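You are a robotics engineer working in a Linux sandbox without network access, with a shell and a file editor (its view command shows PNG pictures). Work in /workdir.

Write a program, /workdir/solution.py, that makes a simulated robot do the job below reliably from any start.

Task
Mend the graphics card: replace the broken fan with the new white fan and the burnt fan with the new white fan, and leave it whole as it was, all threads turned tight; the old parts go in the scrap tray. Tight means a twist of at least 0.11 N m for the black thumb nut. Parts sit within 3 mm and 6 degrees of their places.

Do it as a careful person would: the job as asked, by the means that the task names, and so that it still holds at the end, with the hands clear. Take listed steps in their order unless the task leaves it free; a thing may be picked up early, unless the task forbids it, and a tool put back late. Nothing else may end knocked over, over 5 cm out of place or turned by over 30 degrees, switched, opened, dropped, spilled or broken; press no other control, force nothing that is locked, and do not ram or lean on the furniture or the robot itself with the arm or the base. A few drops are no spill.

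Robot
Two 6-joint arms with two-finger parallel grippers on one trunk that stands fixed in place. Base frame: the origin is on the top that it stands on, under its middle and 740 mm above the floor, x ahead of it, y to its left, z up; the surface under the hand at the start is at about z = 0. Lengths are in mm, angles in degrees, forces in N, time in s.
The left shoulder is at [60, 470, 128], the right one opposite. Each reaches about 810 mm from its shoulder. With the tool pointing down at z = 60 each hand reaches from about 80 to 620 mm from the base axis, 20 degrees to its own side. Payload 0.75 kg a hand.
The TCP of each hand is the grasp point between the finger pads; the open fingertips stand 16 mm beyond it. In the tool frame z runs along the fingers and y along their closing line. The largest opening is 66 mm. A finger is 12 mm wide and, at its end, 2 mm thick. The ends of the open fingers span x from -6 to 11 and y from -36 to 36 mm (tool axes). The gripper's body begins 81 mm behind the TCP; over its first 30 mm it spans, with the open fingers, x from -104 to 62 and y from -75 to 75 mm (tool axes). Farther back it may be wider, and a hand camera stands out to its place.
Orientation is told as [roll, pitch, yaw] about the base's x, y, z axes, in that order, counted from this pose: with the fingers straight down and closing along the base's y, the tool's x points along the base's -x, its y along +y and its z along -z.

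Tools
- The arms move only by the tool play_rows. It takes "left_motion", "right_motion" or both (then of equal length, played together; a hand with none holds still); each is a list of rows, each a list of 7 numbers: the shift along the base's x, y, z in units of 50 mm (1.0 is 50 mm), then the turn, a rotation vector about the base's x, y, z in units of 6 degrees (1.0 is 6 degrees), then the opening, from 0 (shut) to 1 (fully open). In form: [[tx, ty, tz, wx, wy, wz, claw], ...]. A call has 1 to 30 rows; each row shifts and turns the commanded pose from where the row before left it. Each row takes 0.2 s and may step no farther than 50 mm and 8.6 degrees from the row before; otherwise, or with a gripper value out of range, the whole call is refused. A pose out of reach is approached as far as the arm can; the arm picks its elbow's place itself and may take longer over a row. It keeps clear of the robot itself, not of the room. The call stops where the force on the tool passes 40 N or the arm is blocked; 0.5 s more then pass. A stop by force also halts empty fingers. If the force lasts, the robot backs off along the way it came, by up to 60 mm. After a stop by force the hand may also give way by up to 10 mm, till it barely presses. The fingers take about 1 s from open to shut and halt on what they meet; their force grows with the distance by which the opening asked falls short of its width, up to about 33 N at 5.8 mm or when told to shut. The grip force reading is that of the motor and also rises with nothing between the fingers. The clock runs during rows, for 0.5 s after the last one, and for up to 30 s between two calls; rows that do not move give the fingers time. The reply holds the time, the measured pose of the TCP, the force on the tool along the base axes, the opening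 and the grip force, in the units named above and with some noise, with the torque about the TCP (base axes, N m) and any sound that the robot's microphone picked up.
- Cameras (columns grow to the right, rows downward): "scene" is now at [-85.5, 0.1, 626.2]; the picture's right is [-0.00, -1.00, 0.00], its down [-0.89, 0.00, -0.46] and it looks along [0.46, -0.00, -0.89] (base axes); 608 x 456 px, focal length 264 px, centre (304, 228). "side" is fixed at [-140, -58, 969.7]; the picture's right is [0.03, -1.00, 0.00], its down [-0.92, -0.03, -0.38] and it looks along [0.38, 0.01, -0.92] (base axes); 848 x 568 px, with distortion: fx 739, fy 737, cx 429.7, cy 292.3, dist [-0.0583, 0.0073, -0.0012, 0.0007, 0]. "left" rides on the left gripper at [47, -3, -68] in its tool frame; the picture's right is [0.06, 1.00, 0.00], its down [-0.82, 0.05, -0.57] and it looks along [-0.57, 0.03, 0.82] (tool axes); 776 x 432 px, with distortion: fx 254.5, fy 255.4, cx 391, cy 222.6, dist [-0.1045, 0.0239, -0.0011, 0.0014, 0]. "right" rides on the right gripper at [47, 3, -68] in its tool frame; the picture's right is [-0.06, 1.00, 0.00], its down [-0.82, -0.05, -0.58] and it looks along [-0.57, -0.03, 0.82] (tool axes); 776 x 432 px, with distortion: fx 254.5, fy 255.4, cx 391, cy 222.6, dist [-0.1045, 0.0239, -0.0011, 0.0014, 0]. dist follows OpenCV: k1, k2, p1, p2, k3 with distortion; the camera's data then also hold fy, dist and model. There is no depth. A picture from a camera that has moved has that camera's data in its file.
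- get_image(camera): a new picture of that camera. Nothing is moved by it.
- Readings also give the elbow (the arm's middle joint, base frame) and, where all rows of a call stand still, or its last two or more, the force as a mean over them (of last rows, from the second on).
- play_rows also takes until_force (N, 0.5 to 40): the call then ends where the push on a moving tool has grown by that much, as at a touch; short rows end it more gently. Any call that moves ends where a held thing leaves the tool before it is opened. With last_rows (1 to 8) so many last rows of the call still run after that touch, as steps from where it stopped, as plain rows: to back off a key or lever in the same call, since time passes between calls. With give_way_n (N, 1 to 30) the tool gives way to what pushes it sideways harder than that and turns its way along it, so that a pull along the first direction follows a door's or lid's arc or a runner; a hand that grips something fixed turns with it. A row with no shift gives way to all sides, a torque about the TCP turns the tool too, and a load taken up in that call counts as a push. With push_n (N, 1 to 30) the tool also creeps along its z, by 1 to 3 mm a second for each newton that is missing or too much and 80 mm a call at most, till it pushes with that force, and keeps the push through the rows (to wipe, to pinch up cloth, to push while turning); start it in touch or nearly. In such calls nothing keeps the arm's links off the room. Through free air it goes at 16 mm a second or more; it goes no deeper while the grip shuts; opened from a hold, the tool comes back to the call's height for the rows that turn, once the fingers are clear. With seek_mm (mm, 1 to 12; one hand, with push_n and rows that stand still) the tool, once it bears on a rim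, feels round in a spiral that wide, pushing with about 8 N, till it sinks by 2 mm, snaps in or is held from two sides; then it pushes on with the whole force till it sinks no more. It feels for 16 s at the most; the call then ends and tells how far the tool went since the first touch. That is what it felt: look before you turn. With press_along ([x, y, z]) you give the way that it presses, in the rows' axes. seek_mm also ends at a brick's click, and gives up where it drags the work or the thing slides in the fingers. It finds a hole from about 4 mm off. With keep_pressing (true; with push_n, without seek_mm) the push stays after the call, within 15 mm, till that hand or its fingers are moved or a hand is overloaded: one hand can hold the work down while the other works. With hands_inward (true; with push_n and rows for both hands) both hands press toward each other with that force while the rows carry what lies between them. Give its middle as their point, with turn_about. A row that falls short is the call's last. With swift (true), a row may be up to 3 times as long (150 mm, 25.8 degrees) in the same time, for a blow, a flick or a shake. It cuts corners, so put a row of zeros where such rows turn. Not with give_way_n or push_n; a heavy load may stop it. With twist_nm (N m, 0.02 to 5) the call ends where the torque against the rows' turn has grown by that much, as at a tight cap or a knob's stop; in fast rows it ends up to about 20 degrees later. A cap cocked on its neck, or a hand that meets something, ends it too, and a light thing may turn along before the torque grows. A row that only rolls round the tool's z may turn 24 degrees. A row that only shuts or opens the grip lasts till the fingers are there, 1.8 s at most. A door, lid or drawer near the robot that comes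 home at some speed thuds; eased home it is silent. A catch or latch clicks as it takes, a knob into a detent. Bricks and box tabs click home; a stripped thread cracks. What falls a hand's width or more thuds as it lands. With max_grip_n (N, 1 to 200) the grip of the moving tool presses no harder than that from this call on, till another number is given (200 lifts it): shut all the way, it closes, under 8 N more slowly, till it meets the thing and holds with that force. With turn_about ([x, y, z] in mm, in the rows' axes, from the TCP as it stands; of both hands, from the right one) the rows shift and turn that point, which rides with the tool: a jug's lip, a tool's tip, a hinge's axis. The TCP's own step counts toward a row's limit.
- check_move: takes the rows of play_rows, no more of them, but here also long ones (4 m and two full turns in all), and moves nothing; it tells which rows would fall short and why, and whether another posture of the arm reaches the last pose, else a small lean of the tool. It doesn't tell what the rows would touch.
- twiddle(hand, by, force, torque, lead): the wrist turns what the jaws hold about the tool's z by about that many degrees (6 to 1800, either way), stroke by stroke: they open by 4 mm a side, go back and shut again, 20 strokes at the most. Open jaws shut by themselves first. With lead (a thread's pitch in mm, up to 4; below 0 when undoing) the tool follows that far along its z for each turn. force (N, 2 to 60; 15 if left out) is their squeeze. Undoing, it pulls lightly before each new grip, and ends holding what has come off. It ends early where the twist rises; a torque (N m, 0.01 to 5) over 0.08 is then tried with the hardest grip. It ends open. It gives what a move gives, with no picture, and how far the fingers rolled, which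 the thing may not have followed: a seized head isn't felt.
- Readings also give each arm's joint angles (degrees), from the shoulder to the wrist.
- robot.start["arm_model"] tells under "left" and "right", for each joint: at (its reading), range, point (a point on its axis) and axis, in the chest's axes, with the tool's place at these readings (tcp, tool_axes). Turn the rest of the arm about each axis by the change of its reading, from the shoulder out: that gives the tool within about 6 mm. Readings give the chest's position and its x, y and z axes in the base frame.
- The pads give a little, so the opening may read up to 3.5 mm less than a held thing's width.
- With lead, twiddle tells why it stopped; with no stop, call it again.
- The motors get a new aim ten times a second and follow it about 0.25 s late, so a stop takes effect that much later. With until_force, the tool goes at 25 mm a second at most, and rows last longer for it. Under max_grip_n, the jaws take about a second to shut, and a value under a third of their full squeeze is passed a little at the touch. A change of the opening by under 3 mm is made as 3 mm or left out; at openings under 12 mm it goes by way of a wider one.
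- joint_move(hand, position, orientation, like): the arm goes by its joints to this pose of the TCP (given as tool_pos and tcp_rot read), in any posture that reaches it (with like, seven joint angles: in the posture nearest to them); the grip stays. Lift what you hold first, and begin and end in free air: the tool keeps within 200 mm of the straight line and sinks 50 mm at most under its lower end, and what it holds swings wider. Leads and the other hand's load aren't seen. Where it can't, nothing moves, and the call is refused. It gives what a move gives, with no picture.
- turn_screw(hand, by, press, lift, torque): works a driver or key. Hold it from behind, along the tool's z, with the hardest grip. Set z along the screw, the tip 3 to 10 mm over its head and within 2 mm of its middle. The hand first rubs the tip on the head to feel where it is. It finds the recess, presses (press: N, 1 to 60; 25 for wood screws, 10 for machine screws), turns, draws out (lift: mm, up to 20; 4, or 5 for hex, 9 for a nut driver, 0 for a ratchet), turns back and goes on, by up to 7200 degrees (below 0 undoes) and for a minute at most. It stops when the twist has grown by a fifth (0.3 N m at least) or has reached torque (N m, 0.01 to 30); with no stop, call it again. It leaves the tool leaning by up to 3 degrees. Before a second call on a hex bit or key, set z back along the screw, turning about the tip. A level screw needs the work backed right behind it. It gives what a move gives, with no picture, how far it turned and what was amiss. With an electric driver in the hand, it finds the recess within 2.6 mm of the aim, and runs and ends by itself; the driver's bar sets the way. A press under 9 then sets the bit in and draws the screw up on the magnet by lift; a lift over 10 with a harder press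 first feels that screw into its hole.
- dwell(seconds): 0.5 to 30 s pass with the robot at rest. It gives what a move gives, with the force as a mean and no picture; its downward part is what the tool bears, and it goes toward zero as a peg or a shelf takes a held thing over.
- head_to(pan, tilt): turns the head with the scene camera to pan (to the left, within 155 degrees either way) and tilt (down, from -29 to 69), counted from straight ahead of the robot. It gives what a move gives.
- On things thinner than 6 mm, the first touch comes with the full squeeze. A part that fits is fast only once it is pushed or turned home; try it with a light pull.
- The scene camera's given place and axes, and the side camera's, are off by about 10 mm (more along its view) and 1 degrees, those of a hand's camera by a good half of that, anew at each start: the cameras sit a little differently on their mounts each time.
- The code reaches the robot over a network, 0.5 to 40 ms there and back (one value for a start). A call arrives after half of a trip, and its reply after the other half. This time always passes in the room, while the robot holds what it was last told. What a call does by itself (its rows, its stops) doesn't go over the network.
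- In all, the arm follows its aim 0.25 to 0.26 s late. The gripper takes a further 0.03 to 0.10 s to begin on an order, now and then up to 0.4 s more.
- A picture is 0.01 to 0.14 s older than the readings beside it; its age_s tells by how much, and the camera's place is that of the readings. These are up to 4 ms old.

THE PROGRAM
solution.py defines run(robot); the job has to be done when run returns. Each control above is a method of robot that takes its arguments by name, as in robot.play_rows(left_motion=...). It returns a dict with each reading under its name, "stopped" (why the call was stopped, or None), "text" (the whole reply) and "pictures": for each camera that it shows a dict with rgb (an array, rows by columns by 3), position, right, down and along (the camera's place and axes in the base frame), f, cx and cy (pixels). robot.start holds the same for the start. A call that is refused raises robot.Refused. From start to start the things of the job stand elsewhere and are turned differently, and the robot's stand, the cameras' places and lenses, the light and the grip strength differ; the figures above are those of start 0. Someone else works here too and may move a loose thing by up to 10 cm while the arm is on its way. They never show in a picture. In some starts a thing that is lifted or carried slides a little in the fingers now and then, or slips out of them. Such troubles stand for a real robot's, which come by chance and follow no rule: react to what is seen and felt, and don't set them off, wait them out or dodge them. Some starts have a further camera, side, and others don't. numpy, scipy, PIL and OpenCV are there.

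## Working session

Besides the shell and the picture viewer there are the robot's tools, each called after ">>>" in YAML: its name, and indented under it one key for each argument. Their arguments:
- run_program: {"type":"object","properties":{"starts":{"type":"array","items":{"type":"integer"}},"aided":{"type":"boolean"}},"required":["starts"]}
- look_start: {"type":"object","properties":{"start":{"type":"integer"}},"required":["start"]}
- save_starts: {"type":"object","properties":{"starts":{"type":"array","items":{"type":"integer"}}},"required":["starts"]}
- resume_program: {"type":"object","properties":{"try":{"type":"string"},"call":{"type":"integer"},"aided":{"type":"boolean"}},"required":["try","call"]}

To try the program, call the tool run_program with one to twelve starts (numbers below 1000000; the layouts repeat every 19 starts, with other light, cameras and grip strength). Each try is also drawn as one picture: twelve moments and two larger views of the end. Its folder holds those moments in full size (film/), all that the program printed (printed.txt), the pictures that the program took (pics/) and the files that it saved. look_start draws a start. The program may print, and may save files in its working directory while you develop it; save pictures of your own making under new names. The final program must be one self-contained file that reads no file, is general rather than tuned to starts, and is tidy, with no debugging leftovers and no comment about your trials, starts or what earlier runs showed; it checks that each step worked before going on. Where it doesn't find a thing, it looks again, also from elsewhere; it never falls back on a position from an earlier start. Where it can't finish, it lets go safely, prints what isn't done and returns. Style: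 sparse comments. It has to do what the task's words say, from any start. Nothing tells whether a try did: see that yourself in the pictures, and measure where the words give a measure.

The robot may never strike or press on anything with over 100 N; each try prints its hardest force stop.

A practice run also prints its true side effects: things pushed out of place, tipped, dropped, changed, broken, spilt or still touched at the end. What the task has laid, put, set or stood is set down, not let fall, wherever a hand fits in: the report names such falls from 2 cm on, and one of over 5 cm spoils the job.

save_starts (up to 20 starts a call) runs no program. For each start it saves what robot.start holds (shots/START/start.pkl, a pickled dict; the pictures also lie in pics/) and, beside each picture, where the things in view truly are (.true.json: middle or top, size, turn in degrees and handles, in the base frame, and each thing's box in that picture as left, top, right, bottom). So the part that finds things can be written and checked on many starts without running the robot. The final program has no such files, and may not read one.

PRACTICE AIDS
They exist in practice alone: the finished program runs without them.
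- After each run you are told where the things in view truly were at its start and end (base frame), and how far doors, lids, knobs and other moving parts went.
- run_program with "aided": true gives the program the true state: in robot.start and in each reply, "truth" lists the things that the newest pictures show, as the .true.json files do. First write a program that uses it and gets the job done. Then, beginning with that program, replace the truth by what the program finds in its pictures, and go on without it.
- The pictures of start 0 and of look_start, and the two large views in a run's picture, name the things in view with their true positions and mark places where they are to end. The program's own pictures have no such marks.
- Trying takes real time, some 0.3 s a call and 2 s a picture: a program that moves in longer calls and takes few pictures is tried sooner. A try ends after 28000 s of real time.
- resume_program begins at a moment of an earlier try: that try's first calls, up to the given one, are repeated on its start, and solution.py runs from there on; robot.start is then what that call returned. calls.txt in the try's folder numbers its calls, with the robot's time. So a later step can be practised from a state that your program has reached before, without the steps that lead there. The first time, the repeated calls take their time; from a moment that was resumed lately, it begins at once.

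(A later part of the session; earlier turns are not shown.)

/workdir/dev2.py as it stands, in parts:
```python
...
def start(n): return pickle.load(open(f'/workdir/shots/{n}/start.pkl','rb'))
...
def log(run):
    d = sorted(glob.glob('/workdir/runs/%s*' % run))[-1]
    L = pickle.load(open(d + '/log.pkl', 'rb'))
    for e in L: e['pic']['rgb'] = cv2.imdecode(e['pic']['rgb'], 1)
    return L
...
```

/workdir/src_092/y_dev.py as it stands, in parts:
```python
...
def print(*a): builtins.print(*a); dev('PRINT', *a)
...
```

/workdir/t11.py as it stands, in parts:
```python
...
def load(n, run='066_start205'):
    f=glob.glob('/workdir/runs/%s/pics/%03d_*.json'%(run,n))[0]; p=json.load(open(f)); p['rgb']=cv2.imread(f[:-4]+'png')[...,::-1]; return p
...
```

>>> run_program:
  starts: [86,132,157,75,94,90,91,92,93,95,96,97]
  aided: true

```text
start 86: the program ran to its end; ended at 798 s after 666 calls; force stops 0; side effects: none; picture: runs/093_start86/film.png
truly, at the start (base frame, mm): clamped graphics card middle [170.0, 123.0, 36.0], turned -103.0 degrees; white fan middle [254.0, 428.0, 10.0], turned 154.0 degrees; white fan middle [170.0, 123.0, 54.0], turned -103.0 degrees; white fan middle [201.0, 365.0, 10.0], turned -120.0 degrees; red shroud middle [170.0, 123.0, 59.0], turned -103.0 degrees; black thumb nut middle [194.0, 219.0, 72.0], turned -103.0 degrees; black thumb nut middle [147.0, 27.0, 72.0], turned -103.0 degrees; broken fan middle [184.0, 179.0, 54.0], turned -103.0 degrees; burnt fan middle [157.0, 67.0, 54.0], turned -103.0 degrees; vga scrap top [234.0, -152.0, 4.0], turned -57.0 degrees; graphics card leaflet middle [465.0, 155.0, 133.0], turned -83.0 degrees; spares tray middle [222.0, 401.0, 6.0], turned -120.0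 degrees; scrap tray middle [234.0, -152.0, 14.0], turned -57.0 degrees
truly, at the end (base frame, mm): clamped graphics card middle [170.0, 123.0, 36.0], turned -103.0 degrees; white fan middle [184.0, 179.0, 54.0], turned 77.0 degrees; white fan middle [170.0, 123.0, 54.0], turned -103.0 degrees; white fan middle [157.0, 66.0, 54.0], turned -103.0 degrees; red shroud middle [170.0, 122.0, 59.0], turned -104.0 degrees; black thumb nut middle [194.0, 219.0, 72.0], turned -62.0 degrees; black thumb nut middle [147.0, 27.0, 72.0], turned -55.0 degrees; broken fan middle [215.0, -124.0, 10.0], turned -56.0 degrees; burnt fan middle [252.0, -185.0, 10.0], turned -57.0 degrees; vga scrap top [234.0, -152.0, 4.0], turned -57.0 degrees; yellow cloth middle [293.0, -487.0, 18.0], its own corners [[178.0, -502.0, 2.0], [280.0, -482.0, 1.0], [345.0, -409.0, 6.0], [255.0, -539.0, 2.0]], 22% lying open; spares tray middle [222.0, 401.0, 6.0], turned -120.0 degrees; graphics card leaflet middle [465.0, 155.0, 133.0], turned -83.0 degrees; scrap tray middle [234.0, -152.0, 14.0], turned -57.0 degrees; wash basket middle [350.0, 805.0, 35.0], turned -90.0 degrees
The graphics card is mended.

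start 132: the program ran to its end; ended at 799 s after 637 calls; force stops 0; side effects: none; picture: runs/093_start132/film.png
truly, at the start (base frame, mm): clamped graphics card middle [269.0, -95.0, 36.0], turned -92.0 degrees; white fan middle [187.0, 279.0, 10.0], turned -92.0 degrees; white fan middle [269.0, -95.0, 54.0], turned -92.0 degrees; white fan middle [184.0, 195.0, 10.0], turned -92.0 degrees; red shroud middle [269.0, -95.0, 59.0], turned -92.0 degrees; black thumb nut middle [273.0, 4.0, 72.0], turned -92.0 degrees; black thumb nut middle [265.0, -194.0, 72.0], turned -92.0 degrees; broken fan middle [272.0, -37.0, 54.0], turned -92.0 degrees; burnt fan middle [267.0, -153.0, 54.0], turned -92.0 degrees; vga scrap top [235.0, -373.0, 4.0], turned -66.0 degrees; graphics card leaflet middle [488.0, -105.0, 133.0], turned -82.0 degrees; scrap tray middle [235.0, -373.0, 14.0], turned -66.0 degrees; spares tray middle [186.0, 237.0, 6.0], turned -92.0 degrees; yellow cloth middle [293.0, -687.0, 18.0], its own corners [[178.0, -702.0, 2.0], [280.0, -682.0, 1.0], [345.0, -609.0, 6.0], [255.0, -739.0, 2.0]], 22% lying open
truly, at the end (base frame, mm): clamped graphics card middle [268.0, -93.0, 36.0], turned -92.0 degrees; white fan middle [271.0, -35.0, 54.0], turned -92.0 degrees; white fan middle [268.0, -93.0, 54.0], turned -92.0 degrees; white fan middle [266.0, -151.0, 54.0], turned -92.0 degrees; red shroud middle [268.0, -93.0, 59.0], turned -92.0 degrees; black thumb nut middle [272.0, 6.0, 72.0], turned -69.0 degrees; black thumb nut middle [265.0, -192.0, 72.0], turned 16.0 degrees; broken fan middle [222.0, -334.0, 10.0], turned -66.0 degrees; burnt fan middle [250.0, -408.0, 10.0], turned 114.0 degrees; vga scrap top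 [235.0, -373.0, 4.0], turned -66.0 degrees; orange staff t-shirt middle [327.0, 597.0, 48.0], its own corners (two of the hem, then the upper outer ends) [[336.0, 503.0, 8.0], [308.0, 607.0, 6.0], [457.0, 517.0, 16.0], [268.0, 528.0, 5.0]], the middle of its top edge [360.0, 708.0, 8.0], 12% lying open; scrap tray middle [235.0, -373.0, 14.0], turned -66.0 degrees; wash basket middle [350.0, 605.0, 35.0], turned -90.0 degrees; yellow cloth middle [293.0, -687.0, 18.0], its own corners [[178.0, -702.0, 2.0], [280.0, -682.0, 1.0], [345.0, -609.0, 6.0], [255.0, -739.0, 2.0]], 22% lying open; spares tray middle [186.0, 237.0, 6.0], turned -92.0 degrees; graphics card leaflet middle [488.0, -105.0, 133.0], turned -82.0 degrees
The graphics card is mended.

start 157: the program ran to its end; ended at 781 s after 633 calls; force stops 0; side effects: none; picture: runs/093_start157/film.png
truly, at the start (base frame, mm): clamped graphics card middle [158.0, -24.0, 36.0], turned -96.0 degrees; white fan middle [194.0, 311.0, 10.0], turned -96.0 degrees; white fan middle [158.0, -24.0, 54.0], turned -96.0 degrees; white fan middle [203.0, 227.0, 10.0], turned 165.0 degrees; red shroud middle [158.0, -24.0, 59.0], turned -96.0 degrees; black thumb nut middle [168.0, 75.0, 72.0], turned -96.0 degrees; black thumb nut middle [148.0, -122.0, 72.0], turned -96.0 degrees; broken fan middle [164.0, 34.0, 54.0], turned -96.0 degrees; burnt fan middle [152.0, -82.0, 54.0], turned -96.0 degrees; vga scrap top [192.0, -297.0, 4.0], turned -113.0 degrees; graphics card leaflet middle [427.0, 120.0, 133.0], turned -108.0 degrees; scrap tray middle [192.0, -297.0, 14.0], turned -113.0 degrees; spares tray middle [190.0, 269.0, 6.0], turned -96.0 degrees; yellow cloth middle [293.0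, -637.0, 18.0], its own corners [[178.0, -652.0, 2.0], [280.0, -632.0, 1.0], [345.0, -559.0, 6.0], [255.0, -689.0, 2.0]], 22% lying open
truly, at the end (base frame, mm): clamped graphics card middle [158.0, -24.0, 36.0], turned -96.0 degrees; white fan middle [164.0, 34.0, 54.0], turned -96.0 degrees; white fan middle [158.0, -24.0, 54.0], turned -96.0 degrees; white fan middle [152.0, -82.0, 54.0], turned -96.0 degrees; red shroud middle [158.0, -23.0, 59.0], turned -95.0 degrees; black thumb nut middle [168.0, 75.0, 72.0], turned -47.0 degrees; black thumb nut middle [148.0, -122.0, 72.0], turned -10.0 degrees; broken fan middle [205.0, -264.0, 10.0], turned -113.0 degrees; burnt fan middle [174.0, -335.0, 10.0], turned -113.0 degrees; vga scrap top [192.0, -297.0, 4.0], turned -113.0 degrees; orange staff t-shirt middle [327.0, 647.0, 48.0], its own corners (two of the hem, then the upper outer ends) [[336.0, 553.0, 8.0], [308.0, 657.0, 6.0], [457.0, 567.0, 16.0], [268.0, 578.0, 5.0]], the middle of its top edge [360.0, 758.0, 8.0], 12% lying open; scrap tray middle [192.0, -297.0, 14.0], turned -113.0 degrees; yellow cloth middle [293.0, -637.0, 18.0], its own corners [[178.0, -652.0, 2.0], [280.0, -632.0, 1.0], [345.0, -559.0, 6.0], [255.0, -689.0, 2.0]], 22% lying open; wash basket middle [350.0, 655.0, 35.0], turned -90.0 degrees; spares tray middle [190.0, 269.0, 6.0], turned -96.0 degrees; graphics card leaflet middle [427.0, 120.0, 133.0], turned -108.0 degrees
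The graphics card is mended.

start 75: the program ran to its end; ended at 843 s after 666 calls; force stops 0; side effects: none; picture: runs/093_start75/film.png
truly, at the start (base frame, mm): clamped graphics card middle [269.0, -95.0, 36.0], turned -92.0 degrees; white fan middle [187.0, 279.0, 10.0], turned -92.0 degrees; white fan middle [269.0, -95.0, 54.0], turned -92.0 degrees; white fan middle [184.0, 195.0, 10.0], turned -92.0 degrees; red shroud middle [269.0, -95.0, 59.0], turned -92.0 degrees; black thumb nut middle [273.0, 4.0, 72.0], turned -92.0 degrees; black thumb nut middle [265.0, -194.0, 72.0], turned -92.0 degrees; broken fan middle [272.0, -37.0, 54.0], turned -92.0 degrees; burnt fan middle [267.0, -153.0, 54.0], turned -92.0 degrees; vga scrap top [235.0, -373.0, 4.0], turned -66.0 degrees; orange staff t-shirt middle [327.0, 597.0, 48.0], its own corners (two of the hem, then the upper outer ends) [[336.0, 503.0, 8.0], [308.0, 607.0, 6.0], [457.0, 517.0, 16.0], [268.0, 528.0, 5.0]], the middle of its top edge [360.0, 708.0, 8.0], 12% lying open; wash basket middle [350.0, 605.0, 35.0], turned -90.0 degrees; scrap tray middle [235.0, -373.0, 14.0], turned -66.0 degrees; spares tray middle [186.0, 237.0, 6.0], turned -92.0 degrees; graphics card leaflet middle [488.0, -105.0, 133.0], turned -82.0 degrees
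truly, at the end (base frame, mm): clamped graphics card middle [269.0, -95.0, 36.0], turned -92.0 degrees; white fan middle [272.0, -37.0, 54.0], turned -92.0 degrees; white fan middle [269.0, -95.0, 54.0], turned -92.0 degrees; white fan middle [267.0, -153.0, 54.0], turned -93.0 degrees; red shroud middle [268.0, -95.0, 59.0], turned -92.0 degrees; black thumb nut middle [273.0, 4.0, 72.0], turned -61.0 degrees; black thumb nut middle [265.0, -194.0, 72.0], turned 10.0 degrees; broken fan middle [219.0, -339.0, 10.0], turned -66.0 degrees; burnt fan middle [253.0, -406.0, 10.0], turned 115.0 degrees; vga scrap top [235.0, -373.0, 4.0], turned -66.0 degrees; scrap tray middle [235.0, -373.0, 14.0], turned -66.0 degrees; orange staff t-shirt middle [327.0, 597.0, 48.0], its own corners (two of the hem, then the upper outer ends) [[336.0, 503.0, 8.0], [308.0, 607.0, 6.0], [457.0, 517.0, 16.0], [268.0, 528.0, 5.0]], the middle of its top edge [360.0, 708.0, 8.0], 12% lying open; wash basket middle [350.0, 605.0, 35.0], turned -90.0 degrees; yellow cloth middle [293.0, -687.0, 18.0], its own corners [[178.0, -702.0, 2.0], [280.0, -682.0, 1.0], [345.0, -609.0, 6.0], [255.0, -739.0, 2.0]], 22% lying open; spares tray middle [184.0, 237.0, 6.0], turned -92.0 degrees; graphics card leaflet middle [488.0, -105.0, 133.0], turned -82.0 degrees
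The graphics card is mended.

start 94: the program ran to its end; ended at 849 s after 690 calls; force stops 0; side effects: none; picture: runs/093_start94/film.png
truly, at the start (base frame, mm): clamped graphics card middle [269.0, -95.0, 36.0], turned -92.0 degrees; white fan middle [187.0, 279.0, 10.0], turned -92.0 degrees; white fan middle [269.0, -95.0, 54.0], turned -92.0 degrees; white fan middle [184.0, 195.0, 10.0], turned -92.0 degrees; red shroud middle [269.0, -95.0, 59.0], turned -92.0 degrees; black thumb nut middle [273.0, 4.0, 72.0], turned -92.0 degrees; black thumb nut middle [265.0, -194.0, 72.0], turned -92.0 degrees; broken fan middle [272.0, -37.0, 54.0], turned -92.0 degrees; burnt fan middle [267.0, -153.0, 54.0], turned -92.0 degrees; vga scrap top [235.0, -373.0, 4.0], turned -66.0 degrees; orange staff t-shirt middle [327.0, 597.0, 48.0], its own corners (two of the hem, then the upper outer ends) [[336.0, 503.0, 8.0], [308.0, 607.0, 6.0], [457.0, 517.0, 16.0], [268.0, 528.0, 5.0]], the middle of its top edge [360.0, 708.0, 8.0], 12% lying open; wash basket middle [350.0, 605.0, 35.0], turned -90.0 degrees; scrap tray middle [235.0, -373.0, 14.0], turned -66.0 degrees; yellow cloth middle [293.0, -687.0, 18.0], its own corners [[178.0, -702.0, 2.0], [280.0, -682.0, 1.0], [345.0, -609.0, 6.0], [255.0, -739.0, 2.0]], 22% lying open; graphics card leaflet middle [488.0, -105.0, 133.0], turned -82.0 degrees; spares tray middle [186.0, 237.0, 6.0], turned -92.0 degrees
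truly, at the end (base frame, mm): clamped graphics card middle [269.0, -95.0, 36.0], turned -93.0 degrees; white fan middle [271.0, -37.0, 54.0], turned -93.0 degrees; white fan middle [269.0, -95.0, 54.0], turned -93.0 degrees; white fan middle [266.0, -153.0, 54.0], turned -92.0 degrees; red shroud middle [268.0, -94.0, 59.0], turned -93.0 degrees; black thumb nut middle [273.0, 4.0, 72.0], turned -67.0 degrees; black thumb nut middle [264.0, -194.0, 72.0], turned 14.0 degrees; broken fan middle [220.0, -337.0, 10.0], turned -66.0 degrees; burnt fan middle [251.0, -410.0, 10.0], turned 114.0 degrees; vga scrap top [235.0, -373.0, 4.0], turned -66.0 degrees; orange staff t-shirt middle [327.0, 597.0, 48.0], its own corners (two of the hem, then the upper outer ends) [[336.0, 503.0, 8.0], [308.0, 607.0, 6.0], [457.0, 517.0, 16.0], [268.0, 528.0, 5.0]], the middle of its top edge [360.0, 708.0, 8.0], 12% lying open; scrap tray middle [235.0, -373.0, 14.0], turned -66.0 degrees; wash basket middle [350.0, 605.0, 35.0], turned -90.0 degrees; yellow cloth middle [293.0, -687.0, 18.0], its own corners [[178.0, -702.0, 2.0], [280.0, -682.0, 1.0], [345.0, -609.0, 6.0], [255.0, -739.0, 2.0]], 22% lying open; spares tray middle [186.0, 237.0, 6.0], turned -92.0 degrees; graphics card leaflet middle [488.0, -105.0, 133.0], turned -82.0 degrees
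take_off_shroud: the shroud slipped out of the fingers
The graphics card is mended.

start 90: the program ran to its end; ended at 774 s after 621 calls; force stops 0; side effects: none; picture: runs/093_start90/film.png
truly, at the start (base frame, mm): clamped graphics card middle [170.0, -12.0, 36.0], turned -78.0 degrees; white fan middle [234.0, 300.0, 10.0], turned -83.0 degrees; white fan middle [170.0, -12.0, 54.0], turned -78.0 degrees; white fan middle [244.0, 217.0, 10.0], turned -83.0 degrees; red shroud middle [170.0, -12.0, 59.0], turned -78.0 degrees; black thumb nut middle [149.0, 85.0, 72.0], turned -78.0 degrees; black thumb nut middle [191.0, -109.0, 72.0], turned -78.0 degrees; broken fan middle [157.0, 44.0, 54.0], turned -78.0 degrees; burnt fan middle [182.0, -69.0, 54.0], turned -78.0 degrees; vga scrap top [220.0, -303.0, 4.0], turned -83.0 degrees; graphics card leaflet middle [432.0, 4.0, 133.0], turned -96.0 degrees; scrap tray middle [220.0, -303.0, 14.0], turned -83.0 degrees; spares tray middle [239.0, 259.0, 6.0], turned -83.0 degrees
truly, at the end (base frame, mm): clamped graphics card middle [170.0, -12.0, 36.0], turned -78.0 degrees; white fan middle [158.0, 45.0, 54.0], turned -78.0 degrees; white fan middle [170.0, -12.0, 54.0], turned -78.0 degrees; white fan middle [182.0, -69.0, 54.0], turned -78.0 degrees; red shroud middle [170.0, -11.0, 59.0], turned -77.0 degrees; black thumb nut middle [148.0, 85.0, 72.0], turned -17.0 degrees; black thumb nut middle [191.0, -109.0, 72.0], turned 28.0 degrees; broken fan middle [216.0, -264.0, 10.0], turned -83.0 degrees; burnt fan middle [226.0, -339.0, 10.0], turned -83.0 degrees; vga scrap top [220.0, -303.0, 4.0], turned -83.0 degrees; orange staff t-shirt middle [327.0, 647.0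, 48.0], its own corners (two of the hem, then the upper outer ends) [[336.0, 553.0, 8.0], [308.0, 657.0, 6.0], [457.0, 567.0, 16.0], [268.0, 578.0, 5.0]], the middle of its top edge [360.0, 758.0, 8.0], 12% lying open; scrap tray middle [220.0, -303.0, 14.0], turned -83.0 degrees; yellow cloth middle [293.0, -637.0, 18.0], its own corners [[178.0, -652.0, 2.0], [280.0, -632.0, 1.0], [345.0, -559.0, 6.0], [255.0, -689.0, 2.0]], 22% lying open; spares tray middle [239.0, 259.0, 6.0], turned -83.0 degrees; wash basket middle [350.0, 655.0, 35.0], turned -90.0 degrees
The graphics card is mended.

start 91: the program ran to its end; ended at 786 s after 643 calls; force stops 0; side effects: none; picture: runs/093_start91/film.png
truly, at the start (base frame, mm): clamped graphics card middle [224.0, 25.0, 36.0], turned -73.0 degrees; white fan middle [184.0, 337.0, 10.0], turned -85.0 degrees; white fan middle [224.0, 25.0, 54.0], turned -73.0 degrees; white fan middle [191.0, 253.0, 10.0], turned -85.0 degrees; red shroud middle [224.0, 25.0, 59.0], turned -73.0 degrees; black thumb nut middle [195.0, 119.0, 72.0], turned -73.0 degrees; black thumb nut middle [253.0, -70.0, 72.0], turned -73.0 degrees; broken fan middle [207.0, 80.0, 54.0], turned -73.0 degrees; burnt fan middle [241.0, -31.0, 54.0], turned -73.0 degrees; vga scrap top [196.0, -262.0, 4.0], turned -104.0 degrees; graphics card leaflet middle [469.0, 9.0, 133.0], turned -84.0 degrees; scrap tray middle [196.0, -262.0, 14.0], turned -104.0 degrees; spares tray middle [188.0, 295.0, 6.0], turned -85.0 degrees
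truly, at the end (base frame, mm): clamped graphics card middle [224.0, 25.0, 36.0], turned -73.0 degrees; white fan middle [207.0, 80.0, 54.0], turned -73.0 degrees; white fan middle [224.0, 25.0, 54.0], turned -73.0 degrees; white fan middle [241.0, -31.0, 54.0], turned -73.0 degrees; red shroud middle [223.0, 25.0, 59.0], turned -73.0 degrees; black thumb nut middle [195.0, 119.0, 72.0], turned -6.0 degrees; black thumb nut middle [253.0, -70.0, 72.0], turned 42.0 degrees; broken fan middle [207.0, -224.0, 10.0], turned -104.0 degrees; burnt fan middle [188.0, -299.0, 10.0], turned -104.0 degrees; vga scrap top [196.0, -262.0, 4.0], turned -104.0 degrees; yellow cloth middle [293.0, -587.0, 18.0], its own corners [[178.0, -602.0, 2.0], [280.0, -582.0, 1.0], [345.0, -509.0, 6.0], [255.0, -639.0, 2.0]], 22% lying open; spares tray middle [188.0, 295.0, 6.0], turned -85.0 degrees; scrap tray middle [196.0, -262.0, 14.0], turned -104.0 degrees; orange staff t-shirt middle [327.0, 697.0, 48.0], its own corners (two of the hem, then the upper outer ends) [[336.0, 603.0, 8.0], [308.0, 707.0, 6.0], [457.0, 617.0, 16.0], [268.0, 628.0, 5.0]], the middle of its top edge [360.0, 808.0, 8.0], 12% lying open; wash basket middle [350.0, 705.0, 35.0], turned -90.0 degrees
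The graphics card is mended.

start 92: the program ran to its end; ended at 790 s after 638 calls; force stops 0; side effects: none; picture: runs/093_start92/film.png
truly, at the start (base frame, mm): clamped graphics card middle [241.0, -88.0, 36.0], turned -88.0 degrees; white fan middle [252.0, 239.0, 10.0], turned -107.0 degrees; white fan middle [241.0, -88.0, 54.0], turned -88.0 degrees; white fan middle [227.0, 159.0, 10.0], turned -107.0 degrees; red shroud middle [241.0, -88.0, 59.0], turned -88.0 degrees; black thumb nut middle [238.0, 11.0, 72.0], turned -88.0 degrees; black thumb nut middle [244.0, -187.0, 72.0], turned -88.0 degrees; broken fan middle [239.0, -30.0, 54.0], turned -88.0 degrees; burnt fan middle [243.0, -146.0, 54.0], turned -88.0 degrees; vga scrap top [223.0, -379.0, 4.0], turned -67.0 degrees; orange staff t-shirt middle [327.0, 597.0, 48.0], its own corners (two of the hem, then the upper outer ends) [[336.0, 503.0, 8.0], [308.0, 607.0, 6.0], [457.0, 517.0, 16.0], [268.0, 528.0, 5.0]], the middle of its top edge [360.0, 708.0, 8.0], 12% lying open; scrap tray middle [223.0, -379.0, 14.0], turned -67.0 degrees; wash basket middle [350.0, 605.0, 35.0], turned -90.0 degrees; graphics card leaflet middle [478.0, -69.0, 133.0], turned -89.0 degrees; spares tray middle [239.0, 199.0, 6.0], turned -107.0 degrees; yellow cloth middle [293.0, -687.0, 18.0], its own corners [[178.0, -702.0, 2.0], [280.0, -682.0, 1.0], [345.0, -609.0, 6.0], [255.0, -739.0, 2.0]], 22% lying open
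truly, at the end (base frame, mm): clamped graphics card middle [241.0, -88.0, 36.0], turned -88.0 degrees; white fan middle [239.0, -30.0, 54.0], turned -88.0 degrees; white fan middle [241.0, -88.0, 54.0], turned -88.0 degrees; white fan middle [243.0, -146.0, 54.0], turned -88.0 degrees; red shroud middle [240.0, -88.0, 59.0], turned -88.0 degrees; black thumb nut middle [238.0, 11.0, 72.0], turned -34.0 degrees; black thumb nut middle [243.0, -187.0, 72.0], turned 21.0 degrees; broken fan middle [214.0, -341.0, 10.0], turned -67.0 degrees; burnt fan middle [236.0, -415.0, 10.0], turned 114.0 degrees; vga scrap top [223.0, -379.0, 4.0], turned -67.0 degrees; scrap tray middle [223.0, -379.0, 14.0], turned -67.0 degrees; orange staff t-shirt middle [327.0, 597.0, 48.0], its own corners (two of the hem, then the upper outer ends) [[336.0, 503.0, 8.0], [308.0, 607.0, 6.0], [457.0, 517.0, 16.0], [268.0, 528.0, 5.0]], the middle of its top edge [360.0, 708.0, 8.0], 12% lying open; wash basket middle [350.0, 605.0, 35.0], turned -90.0 degrees; yellow cloth middle [293.0, -687.0, 18.0], its own corners [[178.0, -702.0, 2.0], [280.0, -682.0, 1.0], [345.0, -609.0, 6.0], [255.0, -739.0, 2.0]], 22% lying open; spares tray middle [242.0, 199.0, 6.0], turned -106.0 degrees; graphics card leaflet middle [478.0, -69.0, 133.0], turned -89.0 degrees
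The graphics card is mended.

start 93: the program ran to its end; ended at 786 s after 622 calls; force stops 0; side effects: none; picture: runs/093_start93/film.png
truly, at the start (base frame, mm): clamped graphics card middle [217.0, 50.0, 36.0], turned -82.0 degrees; white fan middle [221.0, 365.0, 10.0], turned -115.0 degrees; white fan middle [217.0, 50.0, 54.0], turned -82.0 degrees; white fan middle [185.0, 289.0, 10.0], turned -115.0 degrees; red shroud middle [217.0, 50.0, 59.0], turned -82.0 degrees; black thumb nut middle [204.0, 148.0, 72.0], turned -82.0 degrees; black thumb nut middle [230.0, -48.0, 72.0], turned -82.0 degrees; broken fan middle [209.0, 107.0, 54.0], turned -82.0 degrees; burnt fan middle [225.0, -8.0, 54.0], turned -82.0 degrees; vga scrap top [203.0, -251.0, 4.0], turned -105.0 degrees; graphics card leaflet middle [430.0, 58.0, 133.0], turned -91.0 degrees; scrap tray middle [203.0, -251.0, 14.0], turned -105.0 degrees; spares tray middle [203.0, 327.0, 6.0], turned -115.0 degrees
truly, at the end (base frame, mm): clamped graphics card middle [216.0, 49.0, 36.0], turned -82.0 degrees; white fan middle [209.0, 107.0, 54.0], turned -82.0 degrees; white fan middle [216.0, 49.0, 54.0], turned -82.0 degrees; white fan middle [224.0, -8.0, 54.0], turned -82.0 degrees; red shroud middle [216.0, 49.0, 59.0], turned -82.0 degrees; black thumb nut middle [203.0, 148.0, 72.0], turned -28.0 degrees; black thumb nut middle [229.0, -49.0, 72.0], turned 20.0 degrees; broken fan middle [213.0, -216.0, 10.0], turned -106.0 degrees; burnt fan middle [194.0, -286.0, 10.0], turned -105.0 degrees; vga scrap top [203.0, -251.0, 4.0], turned -105.0 degrees; yellow cloth middle [293.0, -587.0, 18.0], its own corners [[178.0, -602.0, 2.0], [280.0, -582.0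, 1.0], [345.0, -509.0, 6.0], [255.0, -639.0, 2.0]], 22% lying open; spares tray middle [203.0, 327.0, 6.0], turned -115.0 degrees; scrap tray middle [203.0, -251.0, 14.0], turned -105.0 degrees; orange staff t-shirt middle [327.0, 697.0, 48.0], its own corners (two of the hem, then the upper outer ends) [[336.0, 603.0, 8.0], [308.0, 707.0, 6.0], [457.0, 617.0, 16.0], [268.0, 628.0, 5.0]], the middle of its top edge [360.0, 808.0, 8.0], 12% lying open; wash basket middle [350.0, 705.0, 35.0], turned -90.0 degrees; graphics card leaflet middle [430.0, 58.0, 133.0], turned -91.0 degrees
The graphics card is mended.

start 95: the program ran to its end; ended at 776 s after 625 calls; force stops 0; side effects: none; picture: runs/093_start95/film.png
truly, at the start (base frame, mm): clamped graphics card middle [241.0, -37.0, 36.0], turned -85.0 degrees; white fan middle [219.0, 310.0, 10.0], turned -85.0 degrees; white fan middle [241.0, -37.0, 54.0], turned -85.0 degrees; white fan middle [239.0, 243.0, 10.0], turned -173.0 degrees; red shroud middle [241.0, -37.0, 59.0], turned -85.0 degrees; black thumb nut middle [232.0, 62.0, 72.0], turned -85.0 degrees; black thumb nut middle [250.0, -135.0, 72.0], turned -85.0 degrees; broken fan middle [236.0, 21.0, 54.0], turned -85.0 degrees; burnt fan middle [246.0, -95.0, 54.0], turned -85.0 degrees; vga scrap top [248.0, -337.0, 4.0], turned -79.0 degrees; graphics card leaflet middle [475.0, -76.0, 133.0], turned -89.0 degrees; scrap tray middle [248.0, -337.0, 14.0], turned -79.0 degrees; spares tray middle [223.0, 268.0, 6.0], turned -85.0 degrees; yellow cloth middle [293.0, -687.0, 18.0], its own corners [[178.0, -702.0, 2.0], [280.0, -682.0, 1.0], [345.0, -609.0, 6.0], [255.0, -739.0, 2.0]], 22% lying open
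truly, at the end (base frame, mm): clamped graphics card middle [241.0, -37.0, 36.0], turned -85.0 degrees; white fan middle [236.0, 21.0, 54.0], turned -85.0 degrees; white fan middle [241.0, -37.0, 54.0], turned -85.0 degrees; white fan middle [247.0, -95.0, 54.0], turned -84.0 degrees; red shroud middle [241.0, -36.0, 59.0], turned -84.0 degrees; black thumb nut middle [232.0, 62.0, 72.0], turned -33.0 degrees; black thumb nut middle [250.0, -135.0, 72.0], turned 22.0 degrees; broken fan middle [245.0, -296.0, 10.0], turned -79.0 degrees; burnt fan middle [255.0, -374.0, 10.0], turned -79.0 degrees; vga scrap top [248.0, -337.0, 4.0], turned -79.0 degrees; orange staff t-shirt middle [327.0, 597.0, 48.0], its own corners (two of the hem, then the upper outer ends) [[336.0, 503.0, 8.0], [308.0, 607.0, 6.0], [457.0, 517.0, 16.0], [268.0, 528.0, 5.0]], the middle of its top edge [360.0, 708.0, 8.0], 12% lying open; scrap tray middle [248.0, -337.0, 14.0], turned -79.0 degrees; wash basket middle [350.0, 605.0, 35.0], turned -90.0 degrees; spares tray middle [223.0, 268.0, 6.0], turned -85.0 degrees; yellow cloth middle [293.0, -687.0, 18.0], its own corners [[178.0, -702.0, 2.0], [280.0, -682.0, 1.0], [345.0, -609.0, 6.0], [255.0, -739.0, 2.0]], 22% lying open; graphics card leaflet middle [475.0, -76.0, 133.0], turned -89.0 degrees
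The graphics card is mended.

start 96: the program ran to its end; ended at 830 s after 692 calls; force stops 0; side effects: none; picture: runs/093_start96/film.png
truly, at the start (base frame, mm): clamped graphics card middle [255.0, 57.0, 36.0], turned -89.0 degrees; white fan middle [224.0, 405.0, 10.0], turned -110.0 degrees; white fan middle [255.0, 57.0, 54.0], turned -89.0 degrees; white fan middle [195.0, 326.0, 10.0], turned -110.0 degrees; red shroud middle [255.0, 57.0, 59.0], turned -89.0 degrees; black thumb nut middle [254.0, 156.0, 72.0], turned -89.0 degrees; black thumb nut middle [256.0, -42.0, 72.0], turned -89.0 degrees; broken fan middle [255.0, 115.0, 54.0], turned -89.0 degrees; burnt fan middle [256.0, -1.0, 54.0], turned -89.0 degrees; vga scrap top [244.0, -255.0, 4.0], turned -79.0 degrees; graphics card leaflet middle [488.0, 120.0, 133.0], turned -76.0 degrees; scrap tray middle [244.0, -255.0, 14.0], turned -79.0 degrees; spares tray middle [209.0, 365.0, 6.0], turned -110.0 degrees
truly, at the end (base frame, mm): clamped graphics card middle [255.0, 57.0, 36.0], turned -89.0 degrees; white fan middle [255.0, 114.0, 54.0], turned -89.0 degrees; white fan middle [255.0, 57.0, 54.0], turned -89.0 degrees; white fan middle [256.0, -2.0, 54.0], turned -89.0 degrees; red shroud middle [255.0, 56.0, 59.0], turned -89.0 degrees; black thumb nut middle [254.0, 156.0, 72.0], turned -34.0 degrees; black thumb nut middle [256.0, -42.0, 72.0], turned 1.0 degrees; broken fan middle [238.0, -216.0, 10.0], turned -80.0 degrees; burnt fan middle [248.0, -295.0, 10.0], turned -79.0 degrees; vga scrap top [244.0, -255.0, 4.0], turned -79.0 degrees; yellow cloth middle [293.0, -587.0, 18.0], its own corners [[178.0, -602.0, 2.0], [280.0, -582.0,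 1.0], [345.0, -509.0, 6.0], [255.0, -639.0, 2.0]], 22% lying open; spares tray middle [209.0, 365.0, 6.0], turned -110.0 degrees; scrap tray middle [244.0, -255.0, 14.0], turned -79.0 degrees; orange staff t-shirt middle [327.0, 697.0, 48.0], its own corners (two of the hem, then the upper outer ends) [[336.0, 603.0, 8.0], [308.0, 707.0, 6.0], [457.0, 617.0, 16.0], [268.0, 628.0, 5.0]], the middle of its top edge [360.0, 808.0, 8.0], 12% lying open; wash basket middle [350.0, 705.0, 35.0], turned -90.0 degrees; graphics card leaflet middle [488.0, 120.0, 133.0], turned -76.0 degrees
fit_fan: the hand does not get to its place
The graphics card is mended.

start 97: the program ran to its end; ended at 810 s after 660 calls; force stops 0; side effects: none; picture: runs/093_start97/film.png
truly, at the start (base frame, mm): clamped graphics card middle [220.0, 34.0, 36.0], turned -108.0 degrees; white fan middle [249.0, 402.0, 10.0], turned -119.0 degrees; white fan middle [220.0, 34.0, 54.0], turned -108.0 degrees; white fan middle [209.0, 328.0, 10.0], turned -119.0 degrees; red shroud middle [220.0, 34.0, 59.0], turned -108.0 degrees; black thumb nut middle [250.0, 128.0, 72.0], turned -108.0 degrees; black thumb nut middle [189.0, -61.0, 72.0], turned -108.0 degrees; broken fan middle [237.0, 89.0, 54.0], turned -108.0 degrees; burnt fan middle [202.0, -22.0, 54.0], turned -108.0 degrees; vga scrap top [249.0, -243.0, 4.0], turned -74.0 degrees; scrap tray middle [249.0, -243.0, 14.0], turned -74.0 degrees; graphics card leaflet middle [476.0, 109.0, 133.0], turned -82.0 degrees; spares tray middle [229.0, 365.0, 6.0], turned -119.0 degrees; yellow cloth middle [293.0, -587.0, 18.0], its own corners [[178.0, -602.0, 2.0], [280.0, -582.0, 1.0], [345.0, -509.0,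 6.0], [255.0, -639.0, 2.0]], 22% lying open
truly, at the end (base frame, mm): clamped graphics card middle [219.0, 34.0, 36.0], turned -108.0 degrees; white fan middle [237.0, 88.0, 54.0], turned -108.0 degrees; white fan middle [219.0, 34.0, 54.0], turned -108.0 degrees; white fan middle [202.0, -22.0, 54.0], turned -108.0 degrees; red shroud middle [219.0, 33.0, 59.0], turned -108.0 degrees; black thumb nut middle [250.0, 128.0, 72.0], turned -85.0 degrees; black thumb nut middle [189.0, -61.0, 72.0], turned -44.0 degrees; broken fan middle [240.0, -204.0, 10.0], turned -75.0 degrees; burnt fan middle [262.0, -281.0, 10.0], turned -74.0 degrees; vga scrap top [249.0, -243.0, 4.0], turned -73.0 degrees; spares tray middle [229.0, 365.0, 6.0], turned -119.0 degrees; yellow cloth middle [293.0, -587.0, 18.0], its own corners [[178.0, -602.0, 2.0], [280.0, -582.0, 1.0], [345.0, -509.0, 6.0], [255.0, -639.0, 2.0]], 22% lying open; scrap tray middle [249.0, -243.0, 14.0], turned -73.0 degrees; orange staff t-shirt middle [327.0, 697.0, 48.0], its own corners (two of the hem, then the upper outer ends) [[336.0, 603.0, 8.0], [308.0, 707.0, 6.0], [457.0, 617.0, 16.0], [268.0, 628.0, 5.0]], the middle of its top edge [360.0, 808.0, 8.0], 12% lying open; wash basket middle [350.0, 705.0, 35.0], turned -90.0 degrees; graphics card leaflet middle [476.0, 109.0, 133.0], turned -82.0 degrees
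The graphics card is mended.
```

```bash
cd /workdir && grep -n -B28 -A14 "does not get to its place" runs/093_start96/dev.txt | cut -c1-220
```

```text
117-   settle 4 [ 0.09 -0.2  -0.04  0.04  1.08 -0.19]
118-   inspect broken fan [0] 31 0.78 [ 0.11  0.02 -0.21  0.5   0.14 -0.24]
119-   inspect broken fan [0] 32 0.8 [-0.   -0.01  0.01  0.21 -0.01  0.02]
120-   put broken fan [ 1.57 -0.25 -1.01  0.15 -0.19 -0.61]
121-   look #38 right scrap tray [(0.88, [-12.0, 2.0, 0.0, 0.0])] [(130, 1.0, 0.3)] off [-0.2  0.3 -0.2  5.1 -1.4 -2.9] T [ 244.3 -243.9    0.4  -78.7    0. ]
122-   in tray -37.1 1.0
123-STEP fit_fan broken t 349.4
124-   call 262
125-   candidates new fan [(1.06, [220.0, 395.0]), (1.06, [192.0, 315.0]), (0.92, [275.0, 53.0]), (0.91, [233.0, -220.0]), (0.45, [717.0, 553.0])]
126-   plan 7 left yaw 90 pitch 3 [0. 4.]
127-   look #40 left graphics card [(0.97, [12.0, 4.0, -0.0, -2.0])] [(92, 1.0, 0.2)] off [-0.2  0.2  0.   1.8 -1.3  2.6] T [255.   51.9   0.  -90.3   0. ]
128-   look #41 left graphics card [(1.0, [0.0, 0.0, 0.0, 0.0])] [(94, 0.98, 0.2)] off [-0.2  0.2  0.   1.7 -1.2  2.6] T [255.1  52.   -0.  -90.4   0. ]
129-   look #42 left new fan [(0.9, [-10.0, 1.0, 0.0, 24.0]), (0.6, [7.0, -37.0, 0.0, 24.0])] [(40, 1.0, 0.4), (28, 0.7, 0.5)] off [-0.2  0.2  0.1  1.8 -1.3  2.6] T [ 226.7  401.9    4.7 -110.6    0.1]
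130-   look #43 left new fan [(1.0, [-1.0, 0.0, 0.0, 0.0]), (0.45, [40.0, -0.0, 0.0, 0.0])] [(40, 1.0, 0.4), (29, 0.72, 0.5)] off [-0.2  0.1  0.2  1.9 -1.2  2.6] T [ 226.   402.2    4.4 -110.6    0.1]
131-   plan 26 left yaw 0 pitch 0 [3. 0.]
132-   FELL SHORT [-0.42  1.07 -0.3   0.07 -1.03 -0.54]
133-   look #44 left new fan [(0.92, [0.0, 0.0, 0.0, 0.0])] [(40, 1.0, 0.3)] off [-0.2  0.1  0.2  1.8 -1.3  2.6] T [ 226.2  402.     4.6 -110.5    0.3]
134-   FELL SHORT [-0.28  0.96  2.25  0.2  -5.8  -0.73]
135-   FELL SHORT [-0.25  1.02  2.11  0.2  -5.72 -0.95]
136-   FELL SHORT [-0.22  0.93  2.15  0.21 -5.77 -0.92]
137-   FELL SHORT [-0.22  0.93  2.11  0.21 -5.62 -0.93]
138-   FELL SHORT [-0.21  0.94  2.08  0.21 -5.6  -0.91]
139-   FELL SHORT [-0.22  0.94  2.05  0.21 -5.58 -0.92]
140-   FELL SHORT [-0.2   0.96  2.02  0.21 -5.56 -0.91]
141-   settle 8 [ 0.22  0.65 -0.    0.13  0.26 -0.37]
142-   settle 11 [ 1.23  1.17 -1.56 -1.13  0.74  0.05]
143-   inspect new fan [0] 32 0.8 [ 0.03  0.03  0.02 -0.02 -0.13  0.05]
144-   settle 11 [ 3.51  3.08 -0.71 -0.59  1.15  0.11]
145:PRINT fit_fan: the hand does not get to its place
146-STEP fit_fan broken t 409.5
147-   call 316
148-   inspect new fan [0] 32 0.8 [-0.    0.    0.02 -0.01 -0.05 -0.03]
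149-   settle 2 [-0.07  0.35 -0.98  0.11 -0.15  0.09]
150-   over [-1.34 -1.06  7.52 -1.6   1.67  0.09]
151-   over [-0.09 -0.9   7.53 -1.41  1.46  0.09]
152-   over [-2.77 -1.73  4.79 -1.77  2.08 -0.1 ]
153-   over [-1.85 -1.4   4.4  -1.67  1.98 -0.1 ]
154-   over [-1.1  -0.74  3.81 -1.57  1.77 -0.29]
155-   over [-0.12 -0.41  2.2  -1.47  1.77 -0.29]
156-   over [ 0.47 -0.2   1.   -1.47  1.77 -0.39]
157-   over [ 0.57  0.    1.   -1.47  1.77 -0.39]
158-   over [ 0.59 -0.05  1.07 -1.57  2.08 -0.19]
159-   over [ 0.59  0.05  1.07 -1.57  2.08 -0.19]
```

```bash
cd /workdir && grep -A22 "STEP fit_fan" runs/093_start86/dev.txt | grep -E "STEP|plan|call" | cut -c1-200; cat src/y_dev.py | head -130
```

```text
STEP fit_fan broken t 325.2
   call 247
   plan 4 left yaw 90 pitch 0 [0. 3.]
   plan 51 left yaw 180 pitch 0 [-3.  0.]
STEP fit_fan burnt t 411.1
   call 317
   plan 4 left yaw 90 pitch 3 [0. 4.]
   plan 34 left yaw 0 pitch 18 [7. 0.]


import pickle, traceback, time
np.set_printoptions(precision=2, suppress=True, linewidth=200)
LOG, STATES, COUNT, LAST = [], [], [0], {}
VERBOSE = False
import builtins
OUT = open('dev.txt', 'w')
def dev(*a): builtins.print(*a, file=OUT, flush=True)
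def print(*a): builtins.print(*a); dev('PRINT', *a)
def truth_of(r):
    t = r.get('truth'); t = t['things'] if isinstance(t, dict) else t
    return t or []
def dev_reply(arm, r):
    extra = [l for l in r['text'].split('\n') if not l.startswith(('left', 'right', 'chest', 'head', 'time_s', 'stops so far'))]
    if extra: dev('   TEXT', r['time_s'], ' | '.join(extra)[:300])
    f = np.linalg.norm(r[arm.hand + '_ft_force'])
    if f > 22: dev('   FORCE', r['time_s'], r[arm.hand + '_ft_force'])
    LAST['truth'] = truth_of(r)
def dev_picture(arm, picture):
    e = dict(call=COUNT[0], pic=dict(picture), truth=LAST.get('truth'))
    if arm: e.update(h=arm.hand, q=arm.q.copy(), w=arm.width, M=arm.mount, at=arm.at(), held=arm.held and arm.held.name, hold=arm.hold, off=arm.offsets.copy())
    LOG.append(e)
FITS = []
def dev_look(arm, thing, found, fits):
    info = sorted(FITS, key=lambda f: -f[0] * f[1])[:2]; FITS.clear()
    head = ('   look #%d %s %s' % (len(LOG) - 1, arm.hand, thing.name + (' OVER%s' % thing.overturned if thing.overturned else '')), [(round(float(s), 2), diff(inv(thing.T) @ T)[[0, 1, 2, 5]].round(0).tolist()) for s, T in found[:2]], info)
    if not fits: return dev('   NOT SEEN', *head)
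    _, T, off, _ = max(fits, key=lambda r: r[0])
    LOG[-1].update(thing=thing.name, T=T, at=arm.chain.fk(arm.q + off))
    dev(*head, 'off', off.round(1), 'T', np.r_[T[:3, 3], heading(T), slant(T)].round(1))
class Counting:
    def __init__(s, robot): s._r = robot; s.start = robot.start; s.Refused = robot.Refused
    def __getattr__(s, k):
        f = getattr(s._r, k)
        def g(**kw):
            r = f(**kw); COUNT[0] += 1; return r
        return g
class P_(pickle.Pickler):
    def persistent_id(s, o):
        if isinstance(o, Counting): return 'robot'
        if isinstance(o, View): return 'view'
        if isinstance(o, type) and o.__name__ in ('Job', 'Arm', 'Chain', 'Card', 'Shroud', 'Fan', 'Nut', 'Tray'): return o.__name__
def dev_state(job, name, args):
    import io
    for a in job.arms: a.r = {k: v for k, v in a.r.items() if k != 'pictures'}
    b = io.BytesIO(); P_(b).dump((job, name, args)); STATES.append((COUNT[0], name, b.getvalue())); dev('   call', COUNT[0])
def dev_load(robot, run_name, call):
    import io, glob
    class U(pickle.Unpickler):
        def persistent_load(s, k): return robot if k == 'robot' else None if k == 'view' else globals()[k]
    d = glob.glob('/workdir/runs/%s*' % run_name)[0]
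    blob = [b for c, n, b in pickle.load(open(d + '/states.pkl', 'rb')) if c == call][-1]
    COUNT[0] = call
    job, name, args = U(io.BytesIO(blob)).load(); job.dev_start = int(d.split('start')[-1])
    return dev_upgrade(job), name, args
_run = run
def run(robot):
    robot = Counting(robot)
    try:
        if 'main' in globals(): main(robot)
        else: _run(robot)
    except Exception: print(traceback.format_exc())
    finally:
        for e in LOG: e['pic']['rgb'] = cv2.imencode('.png', np.asarray(e['pic']['rgb']))[1]
        pickle.dump(LOG, open('log.pkl', 'wb')); pickle.dump(STATES, open('states.pkl', 'wb'))
SKIP = []
def dev_skip(job, steps):
    if not SKIP: return steps
    name, args = SKIP
    return steps[[(s[1].__name__, s[2:]) for s in steps].index((name, tuple(args))):]
def dev_resume(robot, run_name, call):
    job, name, args = dev_load(robot, run_name, call)
    SKIP[:] = name, args
    return job
def dev_here(robot):
    import glob, io
    class U(pickle.Unpickler):
        def persistent_load(s, k): return robot if k == 'robot' else None if k == 'view' else globals()[k]
    for f in sorted(glob.glob('/workdir/runs/*/states.pkl'), reverse=True):
        for c, n, b in reversed(pickle.load(open(f, 'rb'))):
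            try: job, name, args = U(io.BytesIO(b)).load()
            except Exception: break
            if all(abs(np.array(a.joints) - robot.start[a.hand + '_joint angles']).max() < 2 for a in job.arms) and abs(max(a.r['time_s'] for a in job.arms) - robot.start['time_s']) < 4:
                COUNT[0] = c; dev('STATE', f, c, n); SKIP[:] = name, args; job.dev_start = int(f.split('start')[-1].split('/')[0])
                return dev_upgrade(job)
def dev_drop(arm, goal, frac, how=None):
    real = arm.robot
    class R:
        def __getattr__(s, k): return getattr(real, k)
        def play_rows(s, **kw):
            (key, rows), = kw.items()
            moving = [i for i, r in enumerate(rows) if np.hypot(*r[:2]) > .2] or [0]
            k = moving[min(len(moving) - 1, int(frac * len(moving)))]
            rows = [r[:6] + [r[6] if i < k else 1.] for i, r in enumerate(rows)][:k + 2] + [[0] * 6 + [1.]] * 2
            arm.robot = real
            r = dict(real.play_rows(**{key: rows})); r['stopped'] = 'let go'; r[arm.hand + '_grip_width'] = 0
            return r
    arm.robot = R()
    try: (how or arm.travel)(goal)
    except Trouble as t: dev('   dropped:', t)
    arm.opening = 1.; arm.sync(); arm.grip(1)
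def dev_truth(job, name, near):
    r = job.robot.get_image(camera='scene'); c = [t for t in truth_of(r) if t['name'] == name and 'centre' in t]
    if name == 'white fan': c = [t for t in c if not (t['tilt'] < 2 and abs(t['centre'][2] - 54) < 1.5)]
    return min(c, key=lambda t: np.hypot(*(np.array(t['centre'][:2]) - near[:2, 3]))) if c else None
def dev_upgrade(job):
    for a in job.arms:
        if not hasattr(a, 'card_offsets'): a.card_offsets = a.offsets
        if not hasattr(a, 'rest'): a.rest, a.usual = down([300, np.sign(a.shoulder[1]) * 440, 240]), [36., -9, 0, 80, 0, 110, 36] if a.hand == 'right' else [63., 34, 0, 41, 0, 106, 62]
    for f in job.old.values(): f.scrap = True
    if not hasattr(job, 'free_end'): job.free_end = np.sign((job.old['broken'].home - job.old['burnt'].home)[0, 3])
    if hasattr(job, 'clear'): return job
    for t in [job.card, job.tray, *job.card.parts]: t.overturned, t.failed_grips = False, []
    for a in job.arms: a.busy = a is job.busy
    job.failures = 0; spots = job.spots
    view = View(pickle.load(open('/workdir/shots/%d/start.pkl' % job.dev_start, 'rb'))['pictures']['scene'])
    rgb, seen = view.read(inv(view.T) @ flat(*(job.card_from_head - job.card.T)[:2, 3]), *BENCH, 0)
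    blue = blueness(cv2.GaussianBlur(rgb, (0, 0), .7))
    job.clear, job.taken = seen & (blue > .4 * np.percentile(blue, 70)), [(job.card, job.card.T), *spots.items()]
    job.spots = {(p, job.arm_for(p)): T for p, T in spots.items()}
    return job
```

```bash
cd /workdir && cat dev2.py | head -40; python3 - <<'E'
import pickle, numpy as np
np.set_printoptions(precision=1, suppress=True, linewidth=200)
L=pickle.load(open('runs/093_start96/log.pkl','rb'))
for i in range(42,47):
    e=L[i]; print(i, e['call'], e.get('h'), e.get('q'), e['at'][:3,3] if 'at' in e else '', e.get('off'))
s=pickle.load(open('shots/100/start.pkl','rb'))
print(s['arm_model']['left']['range'])
E
sed -n 275,318p runs/093_start96/calls.txt | tr '\n' ';'
```

```text
import pickle, json, glob, time
for f in sorted(glob.glob('/workdir/src/[a-x]_*.py')): exec(compile(open(f).read(), f, 'exec'))
np.set_printoptions(precision=2,suppress=True,linewidth=200)
def start(n): return pickle.load(open(f'/workdir/shots/{n}/start.pkl','rb'))
def true(n): return json.load(open(f'/workdir/shots/{n}/pics/000_side.true.json'))['things']
def draw(v, X, E, scale=2, col=(0,255,0), im=None):
    if im is None: im = cv2.resize(v.rgb[...,::-1].astype(np.uint8), None, fx=scale, fy=scale, interpolation=cv2.INTER_CUBIC)
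    for p in (v.project(apply(X, E[:,:3]))+.5)*scale-.5:
        if abs(p).max()<5000: cv2.circle(im, tuple(int(round(x*16)) for x in p), 14, col, -1, cv2.LINE_AA, 4)
    return im

def log(run):
    d = sorted(glob.glob('/workdir/runs/%s*' % run))[-1]
    L = pickle.load(open(d + '/log.pkl', 'rb'))
    for e in L: e['pic']['rgb'] = cv2.imdecode(e['pic']['rgb'], 1)
    return L
def tile(ims, cols, name='a', w=None):
    w = w or 1552 // cols
    ims = [cv2.resize(i, (w, int(ims[0].shape[0] * w / ims[0].shape[1])), interpolation=cv2.INTER_AREA if i.shape[1] > w else cv2.INTER_CUBIC) for i in ims]
    while len(ims) % cols: ims.append(ims[0] * 0)
    cv2.imwrite('/workdir/v/%s.png' % name, np.vstack([np.hstack(ims[i:i + cols]) for i in range(0, len(ims), cols)]))
def gam(im, g=.5): return (255 * (im / 255.) ** g).astype(np.uint8)
def label(im, t):
    im = im.copy(); cv2.putText(im, str(t), (5, 22), 0, .7, (0, 255, 0), 2); return im
42 271 left [ 27.2 -30.8 139.7  -1.8  71.5 -20.8] [224.  386.7 118.2] [-0.2  0.2  0.   1.7 -1.2  2.6]
43 273 left [ 21.7 -28.4 137.9  -1.7  72.1  -1.9] [236.5 399.5 118.7] [-0.2  0.2  0.1  1.8 -1.3  2.6]
44 276 left [ 23.1 -23.7 149.8  -2.   55.3 -89.9] [220.8 402.4  49. ] [-0.2  0.1  0.2  1.9 -1.2  2.6]
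45 302 left [ 60.2  15.7  97.3  -0.5  70.1 -33.7] [260.8 114.2  83.1] [-0.2  0.2  0.   1.7 -1.2  2.6]
46 318 left [ 60.4  16.2  97.   -0.3  70.3 -33. ] [259.  112.9  80.7] [-0.2  0.2  0.   1.7 -1.2  2.6]
[[-175.0, 175.0], [-104.0, 70.0], [0.0, 0.0], [2.0, 178.0], [-175.0, 175.0], [-105.0, 126.0], [-175.0, 175.0]]
275 368.6 s joint_move;276 368.6 s get_image;277 369.4 s play_rows;278 370.2 s joint_move;279 370.9 s play_rows;280 371.6 s play_rows;281 372.4 s play_rows;282 373.1 s play_rows;283 373.8 s play_rows;284 374.6 s play_rows;285 375.5 s play_rows;286 377.2 s play_rows;287 378.2 s play_rows;288 379.1 s play_rows;289 380.0 s play_rows;290 380.9 s play_rows;291 381.9 s play_rows;292 382.8 s play_rows;293 383.7 s play_rows;294 384.6 s play_rows;295 385.6 s play_rows;296 386.5 s play_rows;297 387.4 s play_rows;298 388.3 s play_rows;299 390.0 s play_rows;300 392.1 s play_rows;301 395.4 s play_rows;302 395.5 s get_image;303 396.6 s play_rows;304 397.6 s play_rows;305 398.5 s play_rows;306 399.4 s play_rows;307 400.4 s play_rows;308 401.3 s play_rows;309 402.2 s play_rows;310 403.2 s play_rows;311 404.2 s play_rows;312 405.1 s play_rows;313 406.1 s play_rows;314 407.0 s play_rows;315 408.8 s play_rows;316 409.5 s joint_move;317 410.4 s play_rows;318 410.4 s get_image;
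```

```bash
cd /workdir && for r in runs/093_start* runs/083_start*; do n=$(grep -c "FELL SHORT" $r/dev.txt); f=$(grep -c "FORCE" $r/dev.txt); s=$(grep -cE "settle (9|10|11) " $r/dev.txt); echo "$r short=$n force=$f longsettle=$s"; done
```

```text
runs/093_start132 short=1 force=1 longsettle=1
runs/093_start157 short=0 force=0 longsettle=1
runs/093_start75 short=1 force=1 longsettle=4
runs/093_start86 short=1 force=0 longsettle=2
runs/093_start90 short=0 force=1 longsettle=1
runs/093_start91 short=2 force=1 longsettle=1
runs/093_start92 short=2 force=1 longsettle=0
runs/093_start93 short=1 force=1 longsettle=2
runs/093_start94 short=2 force=1 longsettle=4
runs/093_start95 short=0 force=0 longsettle=0
runs/093_start96 short=8 force=0 longsettle=3
runs/093_start97 short=0 force=0 longsettle=2
runs/083_start132 short=4 force=0 longsettle=6
runs/083_start157 short=1 force=1 longsettle=1
runs/083_start75 short=2 force=0 longsettle=0
runs/083_start80 short=0 force=0 longsettle=0
runs/083_start82 short=0 force=0 longsettle=1
runs/083_start83 short=1 force=1 longsettle=0
runs/083_start84 short=1 force=2 longsettle=1
runs/083_start85 short=0 force=2 longsettle=2
runs/083_start86 short=1 force=0 longsettle=0
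runs/083_start87 short=0 force=0 longsettle=3
runs/083_start88 short=0 force=1 longsettle=1
runs/083_start89 short=0 force=1 longsettle=0
```

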